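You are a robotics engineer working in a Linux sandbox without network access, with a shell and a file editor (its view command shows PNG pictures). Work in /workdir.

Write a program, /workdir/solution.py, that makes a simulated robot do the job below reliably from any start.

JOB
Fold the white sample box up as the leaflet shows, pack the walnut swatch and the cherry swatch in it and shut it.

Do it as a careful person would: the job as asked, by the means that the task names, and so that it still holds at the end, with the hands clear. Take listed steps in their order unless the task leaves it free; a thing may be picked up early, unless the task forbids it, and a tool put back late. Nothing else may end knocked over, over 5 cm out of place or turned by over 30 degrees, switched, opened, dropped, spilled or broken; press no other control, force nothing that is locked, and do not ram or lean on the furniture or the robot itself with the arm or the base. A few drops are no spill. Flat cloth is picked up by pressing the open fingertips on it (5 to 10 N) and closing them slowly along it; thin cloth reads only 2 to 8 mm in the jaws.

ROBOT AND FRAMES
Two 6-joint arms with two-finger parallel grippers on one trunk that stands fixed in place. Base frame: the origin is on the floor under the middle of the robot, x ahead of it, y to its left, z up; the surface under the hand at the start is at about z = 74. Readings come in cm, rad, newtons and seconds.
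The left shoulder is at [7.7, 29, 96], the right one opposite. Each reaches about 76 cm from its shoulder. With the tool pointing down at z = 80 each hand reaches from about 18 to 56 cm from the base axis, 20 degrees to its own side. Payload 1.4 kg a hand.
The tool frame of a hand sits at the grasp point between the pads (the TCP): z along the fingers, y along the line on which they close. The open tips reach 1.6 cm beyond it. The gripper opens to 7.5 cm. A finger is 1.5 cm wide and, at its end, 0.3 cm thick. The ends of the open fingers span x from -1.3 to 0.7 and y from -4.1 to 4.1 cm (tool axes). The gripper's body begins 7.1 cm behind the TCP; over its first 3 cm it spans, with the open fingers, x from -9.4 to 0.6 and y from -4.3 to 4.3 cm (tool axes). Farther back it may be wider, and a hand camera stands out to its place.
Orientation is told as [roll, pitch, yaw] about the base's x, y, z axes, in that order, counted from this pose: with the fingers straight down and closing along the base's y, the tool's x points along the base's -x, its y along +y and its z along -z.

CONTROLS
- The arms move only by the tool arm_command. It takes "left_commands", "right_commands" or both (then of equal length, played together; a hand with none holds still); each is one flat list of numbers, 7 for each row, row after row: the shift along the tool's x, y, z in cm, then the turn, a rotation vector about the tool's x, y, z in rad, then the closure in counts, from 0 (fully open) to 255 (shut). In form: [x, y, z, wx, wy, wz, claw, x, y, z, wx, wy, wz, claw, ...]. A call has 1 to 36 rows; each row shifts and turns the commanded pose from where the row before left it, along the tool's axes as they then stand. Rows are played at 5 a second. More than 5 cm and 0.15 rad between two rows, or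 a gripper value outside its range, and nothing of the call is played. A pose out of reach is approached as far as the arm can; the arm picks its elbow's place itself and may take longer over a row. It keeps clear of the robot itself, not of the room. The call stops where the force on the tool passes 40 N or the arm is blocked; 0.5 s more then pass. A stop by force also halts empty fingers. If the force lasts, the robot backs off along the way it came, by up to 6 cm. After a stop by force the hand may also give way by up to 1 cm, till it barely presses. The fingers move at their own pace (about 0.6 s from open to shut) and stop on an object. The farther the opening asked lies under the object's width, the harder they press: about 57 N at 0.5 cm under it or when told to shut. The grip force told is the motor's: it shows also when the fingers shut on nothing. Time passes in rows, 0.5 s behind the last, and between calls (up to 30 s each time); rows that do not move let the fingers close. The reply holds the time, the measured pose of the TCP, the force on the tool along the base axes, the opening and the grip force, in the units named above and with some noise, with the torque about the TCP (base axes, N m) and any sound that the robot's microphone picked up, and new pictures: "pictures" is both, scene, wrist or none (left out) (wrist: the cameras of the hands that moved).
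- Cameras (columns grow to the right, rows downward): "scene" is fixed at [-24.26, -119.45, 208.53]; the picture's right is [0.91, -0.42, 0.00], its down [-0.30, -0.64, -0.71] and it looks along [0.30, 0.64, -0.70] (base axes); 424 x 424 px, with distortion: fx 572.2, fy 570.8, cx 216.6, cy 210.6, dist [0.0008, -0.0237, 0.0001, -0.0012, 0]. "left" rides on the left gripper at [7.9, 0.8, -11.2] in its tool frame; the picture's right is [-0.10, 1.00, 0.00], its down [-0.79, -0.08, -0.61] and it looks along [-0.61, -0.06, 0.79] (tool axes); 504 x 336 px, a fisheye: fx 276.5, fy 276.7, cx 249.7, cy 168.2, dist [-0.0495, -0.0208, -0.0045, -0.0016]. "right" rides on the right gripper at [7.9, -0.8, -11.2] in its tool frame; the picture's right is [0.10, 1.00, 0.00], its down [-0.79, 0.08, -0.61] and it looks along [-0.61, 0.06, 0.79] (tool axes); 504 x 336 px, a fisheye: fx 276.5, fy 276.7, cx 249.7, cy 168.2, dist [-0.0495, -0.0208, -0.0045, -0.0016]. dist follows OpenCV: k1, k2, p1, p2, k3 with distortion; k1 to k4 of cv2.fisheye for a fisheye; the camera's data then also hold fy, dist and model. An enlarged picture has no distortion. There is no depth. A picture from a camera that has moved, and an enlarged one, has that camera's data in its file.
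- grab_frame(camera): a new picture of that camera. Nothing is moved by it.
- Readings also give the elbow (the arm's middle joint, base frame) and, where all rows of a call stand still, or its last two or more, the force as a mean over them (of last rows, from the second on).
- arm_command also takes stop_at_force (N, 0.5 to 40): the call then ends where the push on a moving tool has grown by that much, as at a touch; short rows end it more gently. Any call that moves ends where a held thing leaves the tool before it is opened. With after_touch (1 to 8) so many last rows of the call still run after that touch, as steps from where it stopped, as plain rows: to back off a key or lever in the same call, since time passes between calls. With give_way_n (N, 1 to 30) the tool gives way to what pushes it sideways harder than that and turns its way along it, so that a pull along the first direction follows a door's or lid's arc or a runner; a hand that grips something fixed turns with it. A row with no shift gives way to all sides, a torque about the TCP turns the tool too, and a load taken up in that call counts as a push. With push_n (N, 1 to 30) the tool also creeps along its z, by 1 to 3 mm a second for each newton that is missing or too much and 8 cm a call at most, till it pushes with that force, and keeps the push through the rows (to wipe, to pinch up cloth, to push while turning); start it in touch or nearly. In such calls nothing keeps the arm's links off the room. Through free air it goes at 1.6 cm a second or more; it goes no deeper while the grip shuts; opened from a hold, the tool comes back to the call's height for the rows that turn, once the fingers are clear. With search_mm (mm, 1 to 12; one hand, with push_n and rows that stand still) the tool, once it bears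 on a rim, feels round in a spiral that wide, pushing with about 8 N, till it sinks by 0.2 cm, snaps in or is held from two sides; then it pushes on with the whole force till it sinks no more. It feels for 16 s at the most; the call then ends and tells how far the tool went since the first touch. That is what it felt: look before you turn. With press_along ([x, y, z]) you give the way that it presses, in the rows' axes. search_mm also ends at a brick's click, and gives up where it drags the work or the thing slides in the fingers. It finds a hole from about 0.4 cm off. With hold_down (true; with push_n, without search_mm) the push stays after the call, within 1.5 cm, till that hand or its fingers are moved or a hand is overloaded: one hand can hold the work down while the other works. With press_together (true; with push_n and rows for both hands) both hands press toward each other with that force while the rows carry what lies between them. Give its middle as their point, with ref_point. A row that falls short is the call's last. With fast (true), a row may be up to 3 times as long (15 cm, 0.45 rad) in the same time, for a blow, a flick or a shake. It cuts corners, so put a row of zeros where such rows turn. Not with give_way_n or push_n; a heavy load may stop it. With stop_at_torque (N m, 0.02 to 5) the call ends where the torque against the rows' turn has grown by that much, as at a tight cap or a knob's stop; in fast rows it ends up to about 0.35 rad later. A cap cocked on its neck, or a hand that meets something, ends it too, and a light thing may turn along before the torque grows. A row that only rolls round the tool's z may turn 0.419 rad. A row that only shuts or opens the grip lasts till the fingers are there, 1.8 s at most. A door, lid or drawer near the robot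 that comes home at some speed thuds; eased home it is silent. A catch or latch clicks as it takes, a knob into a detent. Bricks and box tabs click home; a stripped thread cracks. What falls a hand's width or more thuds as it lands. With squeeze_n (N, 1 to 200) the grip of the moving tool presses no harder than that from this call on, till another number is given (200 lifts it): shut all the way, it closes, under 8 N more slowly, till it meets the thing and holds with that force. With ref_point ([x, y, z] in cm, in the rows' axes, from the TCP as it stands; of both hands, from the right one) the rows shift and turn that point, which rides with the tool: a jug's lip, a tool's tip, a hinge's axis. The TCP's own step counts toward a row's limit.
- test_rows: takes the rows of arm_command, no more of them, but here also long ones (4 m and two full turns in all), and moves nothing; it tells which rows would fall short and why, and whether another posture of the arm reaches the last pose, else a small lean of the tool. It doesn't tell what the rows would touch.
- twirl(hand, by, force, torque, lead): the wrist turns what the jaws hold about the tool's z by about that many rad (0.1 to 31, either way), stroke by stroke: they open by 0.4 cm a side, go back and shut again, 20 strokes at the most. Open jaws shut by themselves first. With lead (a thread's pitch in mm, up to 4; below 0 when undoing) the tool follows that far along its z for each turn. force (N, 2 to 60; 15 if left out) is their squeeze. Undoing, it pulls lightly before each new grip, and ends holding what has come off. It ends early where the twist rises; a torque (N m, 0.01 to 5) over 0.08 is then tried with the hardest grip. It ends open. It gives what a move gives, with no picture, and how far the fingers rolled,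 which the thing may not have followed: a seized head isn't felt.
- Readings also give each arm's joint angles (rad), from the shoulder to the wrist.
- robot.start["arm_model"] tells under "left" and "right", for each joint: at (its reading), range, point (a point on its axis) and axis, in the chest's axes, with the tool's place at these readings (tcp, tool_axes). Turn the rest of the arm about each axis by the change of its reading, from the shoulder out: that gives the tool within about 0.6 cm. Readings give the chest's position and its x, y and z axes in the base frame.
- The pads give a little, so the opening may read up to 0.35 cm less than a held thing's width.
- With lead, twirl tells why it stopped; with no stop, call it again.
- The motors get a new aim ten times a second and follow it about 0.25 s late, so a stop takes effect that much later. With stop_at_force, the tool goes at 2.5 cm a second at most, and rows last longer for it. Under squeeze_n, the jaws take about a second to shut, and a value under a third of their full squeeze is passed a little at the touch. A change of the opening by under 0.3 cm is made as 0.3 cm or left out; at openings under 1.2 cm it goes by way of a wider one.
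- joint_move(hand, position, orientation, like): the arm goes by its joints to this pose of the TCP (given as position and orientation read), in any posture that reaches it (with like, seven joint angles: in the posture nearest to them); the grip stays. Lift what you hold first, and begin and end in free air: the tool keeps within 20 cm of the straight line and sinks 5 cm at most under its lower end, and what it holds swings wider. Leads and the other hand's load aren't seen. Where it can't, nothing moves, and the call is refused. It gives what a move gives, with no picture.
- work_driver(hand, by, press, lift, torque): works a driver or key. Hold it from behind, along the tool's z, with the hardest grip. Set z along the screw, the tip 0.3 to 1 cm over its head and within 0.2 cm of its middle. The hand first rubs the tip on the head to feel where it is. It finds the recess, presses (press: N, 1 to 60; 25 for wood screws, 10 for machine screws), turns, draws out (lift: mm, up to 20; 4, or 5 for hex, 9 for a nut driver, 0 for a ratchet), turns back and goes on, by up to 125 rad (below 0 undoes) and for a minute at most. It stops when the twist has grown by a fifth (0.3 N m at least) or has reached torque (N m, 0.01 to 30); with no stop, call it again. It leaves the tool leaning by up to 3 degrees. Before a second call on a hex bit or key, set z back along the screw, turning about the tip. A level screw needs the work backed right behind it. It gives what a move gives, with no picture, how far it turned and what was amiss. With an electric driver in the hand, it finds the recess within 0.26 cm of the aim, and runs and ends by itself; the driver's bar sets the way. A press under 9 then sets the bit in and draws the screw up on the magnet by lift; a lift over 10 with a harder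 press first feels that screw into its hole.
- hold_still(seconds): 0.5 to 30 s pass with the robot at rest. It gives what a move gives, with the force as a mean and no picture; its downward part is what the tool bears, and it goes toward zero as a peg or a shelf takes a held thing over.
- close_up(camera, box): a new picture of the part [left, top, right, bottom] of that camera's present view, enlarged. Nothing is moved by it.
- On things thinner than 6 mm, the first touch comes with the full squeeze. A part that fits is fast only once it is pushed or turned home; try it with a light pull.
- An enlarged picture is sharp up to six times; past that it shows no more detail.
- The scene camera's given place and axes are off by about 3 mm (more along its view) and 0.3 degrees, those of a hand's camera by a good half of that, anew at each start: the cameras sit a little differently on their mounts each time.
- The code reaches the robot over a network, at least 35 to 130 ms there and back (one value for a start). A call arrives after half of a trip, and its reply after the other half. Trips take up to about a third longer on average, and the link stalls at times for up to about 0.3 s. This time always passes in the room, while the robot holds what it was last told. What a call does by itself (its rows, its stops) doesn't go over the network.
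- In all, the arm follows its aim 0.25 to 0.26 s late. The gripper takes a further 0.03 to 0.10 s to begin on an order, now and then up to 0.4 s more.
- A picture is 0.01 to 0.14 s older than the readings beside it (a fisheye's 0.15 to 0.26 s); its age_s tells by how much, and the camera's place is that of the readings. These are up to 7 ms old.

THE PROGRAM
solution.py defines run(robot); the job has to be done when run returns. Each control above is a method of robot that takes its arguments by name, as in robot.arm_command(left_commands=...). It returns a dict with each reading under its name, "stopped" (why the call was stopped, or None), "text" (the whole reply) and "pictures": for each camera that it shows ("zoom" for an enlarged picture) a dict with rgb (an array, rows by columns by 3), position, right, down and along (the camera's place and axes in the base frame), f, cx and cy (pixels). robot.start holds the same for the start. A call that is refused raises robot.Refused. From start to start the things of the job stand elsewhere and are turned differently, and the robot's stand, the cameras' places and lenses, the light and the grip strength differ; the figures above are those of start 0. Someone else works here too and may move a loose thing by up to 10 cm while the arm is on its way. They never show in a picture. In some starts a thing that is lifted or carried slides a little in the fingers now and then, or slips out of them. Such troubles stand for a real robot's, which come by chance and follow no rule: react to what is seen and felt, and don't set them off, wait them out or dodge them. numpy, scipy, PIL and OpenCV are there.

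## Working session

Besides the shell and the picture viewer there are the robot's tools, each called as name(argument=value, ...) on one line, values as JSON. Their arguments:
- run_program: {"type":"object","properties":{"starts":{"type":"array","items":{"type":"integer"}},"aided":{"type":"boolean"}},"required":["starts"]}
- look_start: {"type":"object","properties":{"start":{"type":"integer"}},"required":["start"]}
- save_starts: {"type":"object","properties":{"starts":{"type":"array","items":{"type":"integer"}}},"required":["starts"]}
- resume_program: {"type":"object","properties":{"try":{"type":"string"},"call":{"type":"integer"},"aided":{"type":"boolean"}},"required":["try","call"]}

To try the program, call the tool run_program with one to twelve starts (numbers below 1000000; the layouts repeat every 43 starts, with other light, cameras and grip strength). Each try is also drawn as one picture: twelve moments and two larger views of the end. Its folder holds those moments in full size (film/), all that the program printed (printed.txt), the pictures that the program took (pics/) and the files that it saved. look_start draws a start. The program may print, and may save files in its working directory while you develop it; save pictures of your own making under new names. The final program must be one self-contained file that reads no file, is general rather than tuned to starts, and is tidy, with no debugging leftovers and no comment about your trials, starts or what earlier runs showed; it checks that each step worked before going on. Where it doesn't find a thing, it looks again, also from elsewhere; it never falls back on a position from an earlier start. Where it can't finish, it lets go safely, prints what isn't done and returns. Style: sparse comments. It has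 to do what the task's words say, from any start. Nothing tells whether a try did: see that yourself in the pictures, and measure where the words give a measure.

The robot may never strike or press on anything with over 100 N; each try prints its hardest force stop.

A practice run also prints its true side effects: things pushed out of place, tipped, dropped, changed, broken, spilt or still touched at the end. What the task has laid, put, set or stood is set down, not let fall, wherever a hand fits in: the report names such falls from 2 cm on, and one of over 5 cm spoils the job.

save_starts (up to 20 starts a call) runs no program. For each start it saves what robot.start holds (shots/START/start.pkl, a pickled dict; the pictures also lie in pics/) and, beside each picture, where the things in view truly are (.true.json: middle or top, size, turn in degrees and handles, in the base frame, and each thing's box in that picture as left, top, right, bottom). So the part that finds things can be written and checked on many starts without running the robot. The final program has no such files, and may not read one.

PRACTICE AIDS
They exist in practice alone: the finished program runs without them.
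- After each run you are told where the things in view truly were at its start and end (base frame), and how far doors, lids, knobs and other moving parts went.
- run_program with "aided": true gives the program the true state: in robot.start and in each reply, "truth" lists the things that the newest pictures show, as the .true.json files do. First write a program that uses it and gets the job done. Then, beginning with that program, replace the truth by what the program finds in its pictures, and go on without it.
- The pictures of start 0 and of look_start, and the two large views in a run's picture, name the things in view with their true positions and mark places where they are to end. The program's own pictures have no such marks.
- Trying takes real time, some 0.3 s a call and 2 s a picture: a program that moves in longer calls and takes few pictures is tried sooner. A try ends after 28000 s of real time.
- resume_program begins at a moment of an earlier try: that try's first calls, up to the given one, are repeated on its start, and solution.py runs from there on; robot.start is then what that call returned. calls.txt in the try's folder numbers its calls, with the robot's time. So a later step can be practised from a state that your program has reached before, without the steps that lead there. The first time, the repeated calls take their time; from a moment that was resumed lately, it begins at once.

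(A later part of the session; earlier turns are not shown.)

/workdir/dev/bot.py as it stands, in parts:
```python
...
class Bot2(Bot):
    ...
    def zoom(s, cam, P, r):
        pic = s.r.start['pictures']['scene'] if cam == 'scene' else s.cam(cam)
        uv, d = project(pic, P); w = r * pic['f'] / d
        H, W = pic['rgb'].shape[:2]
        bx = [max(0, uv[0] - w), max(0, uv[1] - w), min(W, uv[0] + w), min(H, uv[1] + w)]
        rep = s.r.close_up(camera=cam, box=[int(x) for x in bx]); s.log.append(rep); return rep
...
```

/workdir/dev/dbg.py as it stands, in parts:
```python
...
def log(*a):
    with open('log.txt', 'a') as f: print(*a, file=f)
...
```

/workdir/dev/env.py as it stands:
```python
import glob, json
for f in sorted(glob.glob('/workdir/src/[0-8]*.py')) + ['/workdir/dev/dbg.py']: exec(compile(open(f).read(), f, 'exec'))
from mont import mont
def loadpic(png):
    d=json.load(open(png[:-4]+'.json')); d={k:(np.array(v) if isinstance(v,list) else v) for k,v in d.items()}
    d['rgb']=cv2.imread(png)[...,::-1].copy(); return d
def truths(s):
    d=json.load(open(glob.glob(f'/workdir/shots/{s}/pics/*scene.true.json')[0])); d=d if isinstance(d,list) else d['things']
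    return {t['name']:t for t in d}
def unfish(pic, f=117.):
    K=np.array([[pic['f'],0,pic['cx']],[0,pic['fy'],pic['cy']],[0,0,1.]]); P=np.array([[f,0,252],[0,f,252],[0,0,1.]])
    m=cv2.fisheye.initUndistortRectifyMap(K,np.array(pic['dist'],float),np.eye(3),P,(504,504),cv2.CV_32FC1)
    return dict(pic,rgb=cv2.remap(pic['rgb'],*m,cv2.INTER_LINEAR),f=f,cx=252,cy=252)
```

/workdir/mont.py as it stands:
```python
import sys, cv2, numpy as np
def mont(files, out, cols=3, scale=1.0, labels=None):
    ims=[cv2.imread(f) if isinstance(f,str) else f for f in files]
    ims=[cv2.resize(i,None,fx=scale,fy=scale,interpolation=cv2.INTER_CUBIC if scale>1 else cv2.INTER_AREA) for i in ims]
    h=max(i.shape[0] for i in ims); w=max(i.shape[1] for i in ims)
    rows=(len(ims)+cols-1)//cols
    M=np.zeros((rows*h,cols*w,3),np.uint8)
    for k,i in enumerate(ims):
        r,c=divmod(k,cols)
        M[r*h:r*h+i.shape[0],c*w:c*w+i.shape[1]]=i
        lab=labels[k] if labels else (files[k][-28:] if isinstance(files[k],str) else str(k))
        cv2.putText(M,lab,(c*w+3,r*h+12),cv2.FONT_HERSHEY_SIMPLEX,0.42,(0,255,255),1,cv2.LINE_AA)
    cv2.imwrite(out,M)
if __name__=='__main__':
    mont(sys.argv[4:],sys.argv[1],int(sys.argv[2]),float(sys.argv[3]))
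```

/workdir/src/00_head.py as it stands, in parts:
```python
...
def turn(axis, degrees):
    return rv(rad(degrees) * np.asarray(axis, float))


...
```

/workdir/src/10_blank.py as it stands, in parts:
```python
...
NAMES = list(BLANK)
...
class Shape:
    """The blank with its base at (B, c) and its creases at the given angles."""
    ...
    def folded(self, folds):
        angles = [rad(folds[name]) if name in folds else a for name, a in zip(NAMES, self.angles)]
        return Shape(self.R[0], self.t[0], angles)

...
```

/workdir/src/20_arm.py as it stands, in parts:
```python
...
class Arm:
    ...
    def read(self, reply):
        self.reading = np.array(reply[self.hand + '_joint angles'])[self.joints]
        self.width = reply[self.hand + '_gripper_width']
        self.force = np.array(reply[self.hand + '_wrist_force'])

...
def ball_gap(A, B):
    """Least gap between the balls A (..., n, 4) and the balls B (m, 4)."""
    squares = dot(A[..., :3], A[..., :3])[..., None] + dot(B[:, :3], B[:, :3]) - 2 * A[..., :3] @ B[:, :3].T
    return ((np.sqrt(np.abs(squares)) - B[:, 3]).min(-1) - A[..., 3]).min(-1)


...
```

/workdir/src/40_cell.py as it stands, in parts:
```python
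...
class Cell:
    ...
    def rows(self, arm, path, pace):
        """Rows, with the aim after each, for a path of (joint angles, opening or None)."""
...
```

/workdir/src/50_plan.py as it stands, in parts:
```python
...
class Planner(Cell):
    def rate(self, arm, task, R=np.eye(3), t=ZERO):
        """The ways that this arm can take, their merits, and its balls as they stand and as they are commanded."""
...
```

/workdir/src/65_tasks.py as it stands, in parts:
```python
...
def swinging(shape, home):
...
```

```bash
cd /workdir; tail -12 /tmp/bash_jobs.1000/4c79370ded71/stdout; cat > dev/f2.py <<'E'
exec(open('dev/env.py').read())
M=pickle.load(open('dev/M.pkl','rb')); G=pickle.load(open('dev/geo.pkl','rb'))
xs=np.arange(25,50,2.); ys=np.arange(-22,23,4.); ws=np.arange(-45,91,15)
def show(name,m):
    print(name, '(y 22..-22; yaw',*ws,')')
    for i in range(len(xs))[::-1]: print(int(xs[i]),'|'.join(''.join('#' if v>0.9 else '+' if v>0.3 else '.' for v in m[i,::-1,k]) for k in range(len(ws))))
both=lambda *k: np.min([M[x] for x in k],0)
show('near side',both('nip near side','sweep near side'))
show('ears',both(*EARS))
show('front',both('raise','roll'))
show('far wing',both('nip far wing','sweep far wing'))
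show('near wing',both('nip near wing','sweep near wing'))
show('end',both('lift','swing','shut'))
E
python3 - < dev/f2.py
```

```text
nip inner 3 ms 0 0 max 0.12
raise 25 ms 96 290 max 1.50
roll 21 ms 165 332 max 1.45
nip far wing 7 ms 326 417 max 1.50
sweep far wing 84 ms 246 359 max 1.50
nip near wing 7 ms 289 396 max 1.50
sweep near wing 84 ms 115 290 max 1.50
nip tuck 7 ms 432 496 max 1.50
sweep tuck 49 ms 284 391 max 1.50
lift 8 ms 756 874 max 1.50
swing 4 ms 171 258 max 1.27
shut 14 ms 0 20 max 0.68
near side (y 22..-22; yaw -45 -30 -15 0 15 30 45 60 75 90 )
49 ............|.......+....|......++....|............|....++......|....+.......|............|............|......++....|............
47 ............|.......+....|......++....|............|....++......|....+.......|............|.......++...|......+++...|.....+++....
45 ...+.#......|....+..++...|.......+....|............|....+.......|...++..+....|......#.+...|.......#+...|......##+...|....+++++...
43 ...++#..+...|....+...+...|............|............|............|...+...+....|...+..#++...|.....#+##+..|...+++###+..|....+++##+..
41 ..+#+##+++..|..++#+..++..|.....+.++...|............|...++.+.....|..++..+#++..|..+++##+#+..|.....####+..|..++++###+..|....++###+..
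39 ..+#++#+++..|..+##+++++..|...++++++...|...++..++...|...++.+.+...|..+++++##+..|..+++#++#+..|..+.##+###..|...+#+###++.|...++#####..
37 .+###+##+++.|..####++++..|............|............|............|..++++####..|.+++##+###+.|..+###+###+.|..++#+####+.|...+######+.
35 .+###+##+++.|.+#+++++++..|............|............|............|..+++++++#+.|.+++##+###+.|..+###+###+.|..+#######+.|..+######++.
33 .+####+#+++.|.++.....++..|............|............|............|..++.....++.|.+++#+####+.|.++##+####+.|.+++++#++++.|...+##+++++.
31 .+#++..++++.|............|............|............|............|............|.++++..++#+.|.++++++++++.|..++++#++++.|...+##+..++.
29 ............|............|............|............|............|............|............|..++.++++++.|...+++#++++.|...+##+++++.
27 ............|............|............|............|............|............|............|..++......+.|..+++.+++++.|...+##+.....
25 ............|............|............|............|............|............|............|............|..........+.|...++++.....
ears (y 22..-22; yaw -45 -30 -15 0 15 30 45 60 75 90 )
49 ............|............|............|............|............|............|............|............|............|............
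47 ............|............|............|............|............|............|............|............|............|............
45 ............|............|............|.....##.....|............|............|............|............|............|............
43 ............|............|.++.........|....####....|.........++.|............|............|............|............|............
41 ............|............|.####.......|...######...|.......####.|............|............|............|............|............
39 ............|............|+++++++.....|..########..|.....+++++++|............|............|............|............|............
37 ............|............|............|....++++....|............|............|............|............|............|............
35 ............|............|............|............|............|............|............|............|............|............
33 ............|............|............|............|............|............|............|............|............|............
31 ............|............|............|............|............|............|............|............|............|............
29 ............|............|............|............|............|............|............|............|............|............
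27 ............|............|............|............|............|............|............|............|............|............
25 ............|............|............|............|............|............|............|............|............|............
front (y 22..-22; yaw -45 -30 -15 0 15 30 45 60 75 90 )
49 ............|...++.......|..+++.......|..++........|..+.........|............|............|............|............|............
47 ...+........|..+++.......|..++++......|.++++.......|.+++........|............|............|............|............|............
45 ..##+.......|..###+......|.##+++......|.#++++......|.+++........|............|............|............|............|............
43 ..###++.....|..##+#+.....|.###+++.....|.#++++......|+++++.......|+++.........|............|............|............|............
41 .####++.....|.+###++.....|.###+++.....|##++++......|+++++.......|+++.........|............|............|............|............
39 .+++++++....|.####++.....|.###+++.....|##+++++.....|#++++.......|++..........|............|............|............|............
37 ............|.#####++....|+###++++....|###++++.....|#++++.......|++..........|+...........|............|............|............
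35 ............|.+++++++....|####++++....|###++++.....|#+++........|+++.........|............|............|............|............
33 ............|............|####++++....|+++++++.....|++++........|+...........|........++..|............|............|............
31 ............|............|##++++++....|+++++++.....|.+++........|............|............|............|............|............
29 ............|............|++++++++....|.++.........|............|............|............|............|............|............
27 ............|............|............|............|............|............|............|............|............|............
25 ............|............|............|............|............|............|............|............|............|............
far wing (y 22..-22; yaw -45 -30 -15 0 15 30 45 60 75 90 )
49 ............|............|............|............|............|.....++####.|....########|...+#######+|.+#######+##|+++###..++#+
47 ............|............|............|............|......+.....|.....+######|....+#+#####|...+#######+|.+######....|............
45 ............|............|............|............|......++....|.....#######|...++++#####|...+++###++.|............|............
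43 ............|............|............|............|......++#++.|.....++#####|....++++++##|.....++.....|............|............
41 ............|............|............|............|......+###++|....++++#+##|.....+++.+++|............|............|............
39 ............|............|............|............|......######|....+.++++++|............|............|............|............
37 ............|............|............|........+...|.....++##++#|...........+|............|............|............|............
35 ............|............|............|.......+++..|.....++#..++|............|............|............|............|............
33 ............|............|............|............|...........+|............|............|............|............|............
31 ............|............|...........+|.........##+|............|............|............|............|............|............
29 ...........#|...........#|..........++|........+#+.|............|............|............|............|............|............
27 ..........##|..........##|..........##|...........+|............|............|............|............|............|............
25 ....+....###|.........###|........+###|............|............|............|............|............|............|............
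near wing (y 22..-22; yaw -45 -30 -15 0 15 30 45 60 75 90 )
49 ............|............|............|............|....+###++..|...+########|..+++++++...|..++........|+++.......++|++++..###+..
47 ............|............|............|.......++...|....+###++++|......++++++|............|............|............|............
45 ............|............|............|............|....++++++++|.......+++..|............|............|............|............
43 ............|............|............|....++.+....|............|............|............|............|............|............
41 ............|............|......++...+|....+++##...|............|............|............|............|............|............
39 ............|...........+|......+++++.|....++++....|............|............|............|............|............|............
37 ............|...........+|.....+++#++.|............|............|............|............|............|............|............
35 ...........+|..........+#|.....+++#+++|............|............|............|............|............|............|............
33 ...........#|.......+..+#|.....+++..++|............|............|............|............|............|............|............
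31 ..........##|.......+++##|............|............|............|............|............|............|............|............
29 ......++.+##|......+#####|............|............|............|............|............|............|............|............
27 .....+#+.###|......######|............|............|............|............|............|............|............|............
25 .....+##+###|......######|............|............|............|............|............|............|............|............
end (y 22..-22; yaw -45 -30 -15 0 15 30 45 60 75 90 )
49 ............|............|............|............|............|............|............|............|............|............
47 ............|............|............|............|............|............|............|............|............|............
45 ............|............|............|....+.......|............|............|............|............|............|............
43 ............|............|............|............|............|............|............|............|............|............
41 ............|............|............|............|............|............|............|............|............|............
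39 ............|............|............|............|............|............|............|............|............|............
37 ............|............|............|...+........|............|............|............|............|............|............
35 ............|............|......+.....|...+........|............|............|............|............|............|............
33 ............|............|............|............|............|............|............|............|............|............
31 ............|............|.....+......|............|............|............|............|............|............|............
29 ............|............|............|............|............|............|............|............|............|............
27 ............|............|............|............|............|............|............|............|............|............
25 ............|............|............|............|............|............|............|............|............|............
```

```bash
cd /workdir; cat > dev/f3.py <<'E'
exec(open('dev/env.py').read())
class R0: start=pickle.load(open('shots/11/start.pkl','rb'))
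c=Planner(R0); S0=Shape(np.eye(3),74*Z,np.zeros(len(NAMES)))
UP={'near side':88,'far side':88}; EA=UP|{e:90 for e in EARS}; FR=EA|{k:90 for k in FRONT}; WI=FR|{w:92 for w in WINGS}|{'tuck':53}
S=S0.folded(WI|{'back':34}); task=swinging(S,True); h=task.helper
print('room',np.sort(task.room)[::-1][:12].round(1),np.sort(h.room)[::-1].round(1))
L,Rr=c.arms['left'],c.arms['right']
for pose in ((42,-8.5,-2),(38,0,0),(35,4,-15),(36,-8,0),(40,-4,20)):
    R,t=turn(Z,pose[2]),np.array([*pose[:2],0.])
    g,m,b=c.rate(L,task,R,t); g2,m2,b2=c.rate(Rr,h,R,t); rows=[]
    for i in range(len(g)):
        for j in range(len(g2)):
            if min(m[i],m2[j])>0.3:
                G=np.array([[ball_gap(b[0,i,k],b2[0,j,l]) for l in (5,6,8)] for k in (10,11,12)])
                rows.append((G[0].min(),task.options[g[i]][:3],h.options[g2[j]],round(m[i],1),round(m2[j],1),G.round(1).tolist()))
    print(pose,len(g),len(g2))
    for r in sorted(rows,key=lambda r:-r[0])[:4]: print('  ',*r[1:])
E
python3 - < dev/f3.py; grep -m3 -B1 -A1 "(" runs/062_start11/log.txt | cut -c1-200 | head -5; grep -m1 "True" runs/06[012]*/log.txt
```

```text
room [3.6 3.3 2.1 2.1 2.  2.  1.9 1.9 1.9 1.9 1.6 1.6] [1.9 1.9 1.9 1.9 1.8 1.8 1.5 1.5 1.3 1.3 1.3 1.3 1.2 1.2 1.2 1.2 1.1 1.1 1.1 1.1 1.1 1.1 1.  1.  0.1 0.1 0.1 0.1 0.  0. ]
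(42, -8.5, -2) 16 11
   (-3, -60, 48) (3, -1, 14) 1.3 1.1 [[-0.0, 0.1, 0.3], [-0.1, 0.3, -0.4], [3.7, 2.9, 4.2]]
   (-3, -60, 55) (3, -1, 14) 1.3 1.1 [[-0.0, 0.1, 0.3], [-0.1, 0.3, -0.4], [3.7, 2.9, 4.2]]
   (-3, -30, 48) (0, -1, 0) 1.3 1.5 [[-0.3, -0.1, -0.4], [0.2, -0.4, -0.3], [5.6, 4.8, 4.6]]
   (-3, -30, 55) (0, -1, 0) 1.3 1.5 [[-0.3, -0.1, -0.4], [0.2, -0.4, -0.3], [5.6, 4.8, 4.6]]
(38, 0, 0) 18 12
   (3, -90, 48) (-3, -1, 28) 1.2 0.4 [[1.7, 1.4, 0.4], [0.5, 0.5, -0.5], [3.7, 2.7, 3.2]]
   (3, -90, 55) (-3, -1, 28) 1.2 0.4 [[1.7, 1.4, 0.4], [0.5, 0.5, -0.5], [3.7, 2.7, 3.2]]
   (-3, -60, 48) (3, -1, 14) 1.3 1.1 [[-0.0, 0.1, 0.3], [-0.1, 0.3, -0.4], [3.7, 2.9, 4.2]]
   (-3, -60, 55) (3, -1, 14) 1.3 1.1 [[-0.0, 0.1, 0.3], [-0.1, 0.3, -0.4], [3.7, 2.9, 4.2]]
(35, 4, -15) 1 19
(36, -8, 0) 18 13
   (-3, -60, 48) (3, -1, 14) 1.3 1.1 [[-0.0, 0.1, 0.3], [-0.1, 0.3, -0.4], [3.7, 2.9, 4.2]]
   (-3, -60, 55) (3, -1, 14) 1.3 1.1 [[-0.0, 0.1, 0.3], [-0.1, 0.3, -0.4], [3.7, 2.9, 4.2]]
   (-3, -30, 48) (0, -1, 0) 1.3 1.5 [[-0.3, -0.1, -0.4], [0.2, -0.4, -0.3], [5.6, 4.8, 4.6]]
   (-3, -30, 55) (0, -1, 0) 1.3 1.5 [[-0.3, -0.1, -0.4], [0.2, -0.4, -0.3], [5.6, 4.8, 4.6]]
(40, -4, 20) 12 8
   (3, -90, 48) (-3, -1, 28) 1.2 1.3 [[1.7, 1.4, 0.4], [0.5, 0.5, -0.5], [3.7, 2.7, 3.2]]
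   (3, -90, 55) (-3, -1, 28) 1.2 1.3 [[1.7, 1.4, 0.4], [0.5, 0.5, -0.5], [3.7, 2.7, 3.2]]
   (-3, -60, 48) (3, -1, 14) 1.3 1.1 [[-0.0, 0.1, 0.3], [-0.1, 0.3, -0.4], [3.7, 2.9, 4.2]]
   (-3, -60, 55) (3, -1, 14) 1.3 1.1 [[-0.0, 0.1, 0.3], [-0.1, 0.3, -0.4], [3.7, 2.9, 4.2]]
(0, -90, 55, True) 1.5 (0, -1, 0) 1.5
#575 stop r [-0.1 -8.8  2. ] w0.00 F[ 0 -1  0] front=89 top=91 inner=88 tuck=53 FS=89 FBE=90 FW=95 NS=90 NFE=90 NBE=89 NW=90 (42.1, -8.4, 74.1, 1.0, 0)
#586 over r [-0.2 -5.4 13.5] w7.49 F[ 1  0 -1] front=89 top=91 inner=88 back=90 lid=63 tuck=53 FS=89 FW=95 NS=90 NFE=90 NBE=90 NW=90 (42.1, -8.9, 74.1, 1.0, 0)
KEEP over call 586
runs/060_start11/log.txt:  plan left (0, -60, 55, True) merit 1.50 (array([-3., -7.,  6.]), -90, 34) look 0.17 [41.4  -8.93] 0.2
runs/061_start11/log.txt:  plan left (0, -60, 55, True) merit 1.50 (array([-3., -7.,  6.]), -90, 34) look 1.00 [41.44 -8.92] 0.3
runs/062_start11/log.txt:(0, -90, 55, True) 1.5 (0, -1, 0) 1.5
```

```bash
cd /workdir; grep -ho "look [01]\.[0-9]*" runs/0[3-6]*/log.txt | awk '{print $2}' | sort -n | awk '{a[NR]=$1} END{for(i=1;i<=NR;i+=int(NR/25)) printf "%s ", a[i]; print NR}'; grep -h "look 0\.[0-6]" runs/0[3-6]*/log.txt | cut -c1-120; grep -h "!!" runs/0[45-6]*/log.txt | cut -c1-220 | sort | uniq -c | sort -rn | head -20; cat runs/050_start11/log.txt | head -12 | cut -c1-200; cat runs/049_start11/log.txt | cut -c1-200; tail -32 runs/062_start11/log.txt | cut -c1-170
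```

```text
0.06 0.10 0.12 0.17 0.33 0.35 0.49 0.61 0.65 0.7168141592920354 0.72 0.73 0.75 0.77 0.77 0.79 0.80 0.83 0.83 0.86 0.87 0.89 0.90 0.91 0.91 0.95 0.97 0.97 1.00 85
look 0.12 angle 64.9
look 0.17 angle 64.7
look 0.18 angle 64.6
look 0.13 angle 0.0
look 0.12 angle 0.4
look 0.11 angle 0.4
look 0.10 angle 0.5
look 0.09 angle 0.5
look 0.09 angle 0.4
look 0.06 angle 0.0
  plan right (0, -1, 14) merit 1.18 (array([-0.,  5.,  0.]), -41, -24) look 0.63 [39.01  5.6 ] -1.9
  plan left (-3, 1, 0) merit 1.47 None look 0.60 [41.56 -9.01] 0.0
  plan left (3, 1, 0, (12, 32)) merit 1.44 (array([-5., 16.,  0.]), -30, -28) look 0.66 [41.56 -9.  ] 0.0
  plan left (0, 1, 14) merit 1.41 (array([-0.,  1.,  0.]), 90, -35) look 0.44 [41.7  -9.14] -0.1
  plan left ('near wing', -1, 8) merit 1.50 (array([ 4., -2.,  0.]), 44, -20) look 0.61 [41.62 -9.25] -0.1
  plan left (0, -90, 40, False) merit 1.27 (array([-4., -2.,  0.]), -2, -11) look 0.36 [41.67 -9.01] -0.3
  plan left ('near wing', -1, 8) merit 1.50 (array([ 4., -2.,  0.]), 44, -20) look 0.61 [41.72 -9.19] -0.1
  plan left (0, -90, 40, False) merit 1.27 (array([-4., -2.,  0.]), -2, -11) look 0.34 [41.73 -9.05] -0.2
  plan left (-3, -90, 28, True) merit 0.84 (array([-0., -7.,  6.]), -90, 42) look 0.33 [41.92 -8.82] 0.2
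  plan left ('near wing', -1, 8) merit 1.32 (array([ 0., -2.,  0.]), 90, -35) look 0.67 [41.55 -8.77] 0.2
  plan left (0, -90, 40, False) merit 1.32 (array([ 0., -2.,  0.]), 90, -35) look 0.49 [41.32 -8.71] 1.3
  plan left (-3, -90, 28, True) merit 0.82 (array([-3., -7.,  6.]), -51, 35) look 0.26 [41.5  -8.69] 2.5
  plan left (-3, 1, 0) merit 1.47 None look 0.65 [41.6  -8.92] 0.1
  plan left (3, 1, 0, (12, 32)) merit 1.45 (array([-5., 16.,  0.]), -30, -28) look 0.65 [41.61 -8.88] 0.1
  plan left (0, -90, 40, False) merit 1.32 (array([-0., -2.,  0.]), 90, -35) look 0.35 [41.66 -8.87] -0.4
  plan left (0, -90, 55, False) merit 1.20 (array([ 0., -2.,  0.]), 90, -35) look 0.35 [41.44 -8.92] 0.3
  plan left (0, -60, 55, True) merit 1.50 (array([-3., -7.,  6.]), -90, 34) look 0.17 [41.4  -8.93] 0.2
      1    !! stopped in row 3 (left hand): the force on the tool passed its limit at 40 N (the readings are from after the stop); the commanded pose is now the measured one
      1    !! right hand out of reach, approached as far as the arm can: row 6 (row 6: the arm would meet the other arm; short by 0.4 cm and 0.0 rad)
      1    !! heard: click, click
look 0.7272727272727273 [39.03  5.15]
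#346 over [ 0.7 -7.5  6.2] w0.00 [ 1.  1. -1.] [89.6, 77.0, 101.9, 88.7, 89.7] [39.0, 5.4]
#347 F5 [ 0.1 -7.7  5.2] w0.00 [-0. -1.  4.] [89.5, 79.0, 99.9, 88.7, 89.7] [39.0, 5.4]
   !! heard: click, click
#348 F10 [ 0.1 -7.8  5.1] w0.00 [-0.  0.  8.] [89.5, 80.6, 98.4, 88.7, 89.7] [39.0, 5.4]
#349 F16 [ 0.1 -7.7  5. ] w0.00 [-1. -1. 15.] [89.5, 80.7, 98.3, 88.7, 89.7] [39.0, 5.4]
#350 F24 [ 0.1 -7.7  4.9] w0.00 [ 0. -0. 22.] [89.6, 88.0, 91.2, 89.1, 89.7] [39.0, 5.4]
#351 F30 [-0.1 -7.6  4.7] w0.00 [ 0.  1. 27.] [89.7, 90.9, 88.3, 89.3, 89.7] [39.0, 5.4]
#352 out [ 0.1 -7.8  7.4] w0.00 [ 0. -0. -0.] [89.4, 91.0, 88.2, 89.3, 89.7] [39.0, 5.4]
KEEP seated call 352
    r at [-0.4 -3.4  0.2] lag [-0.1 -0.4  0.1] F [-1. -3. -8.] ff [-0. -4. -9.] w4.9  (38.7, 2.8, -1.0)
    r at [-0.8 -7.5  0.2] lag [-0.1 -0.1  0.1] F [-1. -3. -9.] ff [-0. -4. -9.] w4.9  (38.2, 0.1, -2.0)
#327 in [ 0.4 -7.8  1.5] w3.46 [-1. -1. -0.] [89.8, 69.7, 108.6] 268.1 [39.1, 5.9]
#328 S6 F0 [ 0.4 -7.8  1.6] w1.36 [-0.  0. -1.] [89.8, 69.7, 108.6] 268.1 [39.1, 5.9]
#329 S6 F8 [ 0.2 -7.6  1.6] w0.90 [-0.  0.  6.] [90.0, 70.3, 109.8] 270.1 [39.1, 5.9]
#330   open [ 0.2 -7.8  1.4] w2.02 [ 0. -1.  0.] [88.5, 70.0, 95.2] 253.7 [39.0, 5.4]
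#331 S12 F0 [ 0.3 -7.7  1.6] w0.85 [-1. -0.  0.] [90.0, 70.4, 109.8] 270.2 [39.1, 6.0]
#332 S12 F14 [ 0.3 -7.6  1.6] w0.91 [ 1.  1. 13.] [89.8, 74.6, 105.7] 270.1 [39.0, 5.9]
#333   open [-0.2 -8.2  1. ] w2.02 [ 1.  0. -1.] [89.6, 74.7, 104.1] 268.4 [39.0, 5.9]
#334 S25 F0 [-0.  -8.   1.2] w0.86 [0. 1. 1.] [90.0, 75.4, 104.9] 270.3 [39.0, 5.6]
#335 S25 F26 [-0.2 -7.9  1.1] w0.86 [-0. -0. 23.] [90.0, 75.6, 104.8] 270.4 [39.0, 5.6]
#336   open [-0.4 -8.4  0.5] w1.95 [ 0. -0. -1.] [89.6, 76.2, 102.6] 268.4 [39.0, 5.6]
#337 S6 F10 [-0.3 -8.3  0.5] w0.86 [ 0. -0.  6.] [90.4, 77.1, 103.4] 270.9 [39.0, 5.3]
#338   open [-0.2 -8.4  0.8] w1.97 [-0. -0. -1.] [89.6, 77.0, 101.9] 268.5 [39.0, 5.4]
#340 out [ 0.4 -8.   6.1] w3.47 [-0. -0. -1.] [89.6, 77.0, 101.9] 268.5 [39.0, 5.4]
KEEP x call 340
    r at [ 0.3 -7.7  8.8] lag [-0.3 -0.4 -0.3] F [-0.  1. -1.] ff [ 0.  2. -1.] w7.5 lid=68 tuck=65 back=89 (42.0, -8.8, 1.0)
    l at [-0.5  8.2  3.8] lag [ 0.5  0.3 -0.3] F [ 0. -0.  0.] ff [ 0. -2.  0.] w0.0 lid=68 tuck=65 back=89 (42.0, -8.8, 1.0)
    r at [ 0.3 -7.5  8.4] lag [-0.3 -0.3 -0.2] F [-1.  2. -2.] ff [-0.  3. -1.] w7.5 lid=68 tuck=73 back=89 (42.0, -8.8, 1.0)
    l at [-0.4  8.2  3.8] lag [ 0.4  0.3 -0.3] F [ 0. -1.  0.] ff [ 0. -3.  0.] w0.0 lid=68 tuck=73 back=89 (42.0, -8.8, 1.0)
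    r at [ 0.2 -7.2  7.7] lag [-0.2 -0.2  0.1] F [-1.  2. -1.] ff [-0.  4. -1.] w7.5 lid=69 tuck=84 back=90 (42.0, -8.9, 0.0)
    l at [-0.3  8.2  3.8] lag [ 0.3  0.3 -0.3] F [ 0. -2.  0.] ff [-0. -4.  0.] w0.0 lid=69 tuck=84 back=90 (42.0, -8.9, 0.0)
    r at [ 0.3 -6.7  7.7] lag [-0.3 -0.4 -0.1] F [-1.  3. -1.] ff [-0.  5. -2.] w7.5 lid=69 tuck=96 back=89 (42.0, -8.9, 0.0)
    l at [-0.3  8.1  3.9] lag [ 0.3  0.4 -0.4] F [ 1. -3.  0.] ff [-0. -5.  0.] w0.0 lid=69 tuck=96 back=89 (42.0, -8.9, 0.0)
    r at [ 0.2 -6.1  7.3] lag [-0.2 -0.6  0. ] F [-1.  4. -1.] ff [ 0.  6. -2.] w7.5 lid=70 tuck=107 back=89 (42.0, -8.9, 0.0)
    l at [-0.3  8.1  3.9] lag [ 0.3  0.4 -0.4] F [ 0. -4.  0.] ff [ 0. -6.  0.] w0.0 lid=70 tuck=107 back=89 (42.0, -8.9, 0.0)
    r at [ 0.2 -5.7  7.3] lag [-0.2 -0.7 -0.1] F [-1.  4. -1.] ff [ 0.  6. -2.] w7.5 lid=70 tuck=114 back=89 (42.0, -8.9, 0.0)
    l at [-0.2  8.1  3.9] lag [ 0.2  0.4 -0.4] F [ 0. -5.  0.] ff [-0. -6.  0.] w0.0 lid=70 tuck=114 back=89 (42.0, -8.9, 0.0)
    r at [ 0.2 -5.8  6.5] lag [-0.2 -0.8 -0.2] F [-1.  4. -2.] ff [-0.  6. -2.] w7.5 lid=73 tuck=116 back=89 (42.0, -8.9, 0.0)
    l at [-0.2  8.1  3.9] lag [ 0.2  0.4 -0.4] F [ 0. -5. -0.] ff [ 0. -6.  0.] w0.0 lid=73 tuck=116 back=89 (42.0, -8.9, 0.0)
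    r at [ 0.2 -6.1  4.8] lag [-0.2 -0.7  0.4] F [-0.  4. -2.] ff [ 0.  6. -4.] w7.5 lid=80 tuck=115 back=89 (42.1, -9.0, 0.0)
    l at [-0.1  8.   3.9] lag [ 0.1  0.5 -0.4] F [ 0. -4.  0.] ff [-0. -6.  0.] w0.0 lid=80 tuck=115 back=89 (42.1, -9.0, 0.0)
#603 unloaded r [ 0.2 -3.3  5.4] w7.50 F[0 0 1] front=89 top=91 inner=88 back=88 lid=82 tuck=96 FS=89 FBE=90 FW=95 NFE=90 NBE=89 NW=90 (42.1, -9.0, 74.1, 0.0, 0)
KEEP unloaded call 603
#604 released r [-0.1 -4.3  5.8] w7.49 F[3 1 0] front=89 top=91 inner=88 back=86 lid=82 tuck=91 FS=89 FBE=89 FW=95 NFE=90 NBE=89 NW=90 (41.9, -9.7, 74.1, 1.0, 0)
#605 up r [-0.5 -4.5 10.6] w7.49 F[-1  0 -1] front=89 top=91 inner=88 back=86 lid=82 tuck=91 FBE=89 FW=95 NS=90 NFE=90 NBE=89 NW=90 (41.9, -9.7, 74.1, 1.0, 0)
KEEP released call 605
    r at [-0.1 -5.   6.9] lag [ 0.1 -0.1  0. ] F [ 0.  0. -3.] ff [-0. -0. -3.] w0.0 lid=85 tuck=91 back=86 (41.9, -9.7, 1.0)
    r at [-0.1 -5.2  5.6] lag [ 0.1 -0.   0.3] F [-0. -0. -2.] ff [-0. -0. -4.] w0.0 lid=89 tuck=89 back=87 (41.9, -9.7, 1.0)
    r at [-0.1 -5.2  5.2] lag [ 0.1 -0.   0.1] F [-0. -0. -2.] ff [-0. -0. -4.] w0.0 lid=92 tuck=88 back=87 (41.9, -9.7, 1.0)
    r at [-0.2 -5.4  4.3] lag [0.2 0.2 0.6] F [ 0. -0. -3.] ff [-0. -0. -6.] w0.0 lid=94 tuck=86 back=89 (41.9, -9.7, 1.0)
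    r at [-0.2 -5.5  4.2] lag [0.2 0.2 0.6] F [-0. -0. -6.] ff [ -0.  -0. -10.] w0.0 lid=94 tuck=86 back=89 (41.9, -9.7, 1.0)
KEEP pressed call 611
#612 shut done  front=89 top=91 inner=88 back=88 lid=94 tuck=86 FBE=90 FW=94 NS=90 NFE=90 NBE=89 NW=90 (41.9, -9.7, 74.1, 1.0, 0)
#614 parked  front=89 top=91 inner=88 back=88 lid=94 tuck=86 FS=90 FW=94 NS=90 NFE=90 NBE=89 NW=90 (41.9, -9.7, 74.1, 1.0, 0)
{'lid': 94.2, 'tuck': 85.6, 'back': 88.2}
{'lid': 94.2, 'tuck': 85.6, 'back': 88.2}
KEEP shut call 616
```

```bash
cd /workdir; ls runs/060_start11/pics | grep png | tr '\n' ' '; ls runs/062_start11/pics | grep png | tr '\n' ' '; ls runs/044_start11/pics | grep png | tr '\n' ' '; python3 - <<'E'
exec(open('dev/env.py').read())
fs=sorted(glob.glob('runs/060_start11/pics/*zoom.png'))[-3:]+sorted(glob.glob('runs/062_start11/pics/*zoom.png'))[-1:]+sorted(glob.glob('runs/044_start11/pics/*zoom.png'))[-2:]
print(fs)
A=[cv2.imread(f)[:330] for f in fs]
def ch(im):
    L=np.log(im.astype(np.float32)+25); t=cv2.GaussianBlur(L[...,0]-0.75*L[...,2],(0,0),0.8); t=(t-np.percentile(t,60))*400+160
    return cv2.cvtColor(np.clip(t,0,255).astype(np.uint8),cv2.COLOR_GRAY2BGR)
cv2.imwrite('view/o.png',np.vstack([np.hstack(A[:3]),np.hstack([ch(a) for a in A[:3]]),np.hstack(A[3:]),np.hstack([ch(a) for a in A[3:]])]))
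E
```

```text
590_zoom.png 603_zoom.png 638_zoom.png 657_zoom.png 326_zoom.png 339_zoom.png 354_zoom.png ['runs/060_start11/pics/590_zoom.png', 'runs/060_start11/pics/603_zoom.png', 'runs/060_start11/pics/638_zoom.png', 'runs/062_start11/pics/657_zoom.png', 'runs/044_start11/pics/339_zoom.png', 'runs/044_start11/pics/354_zoom.png']
```

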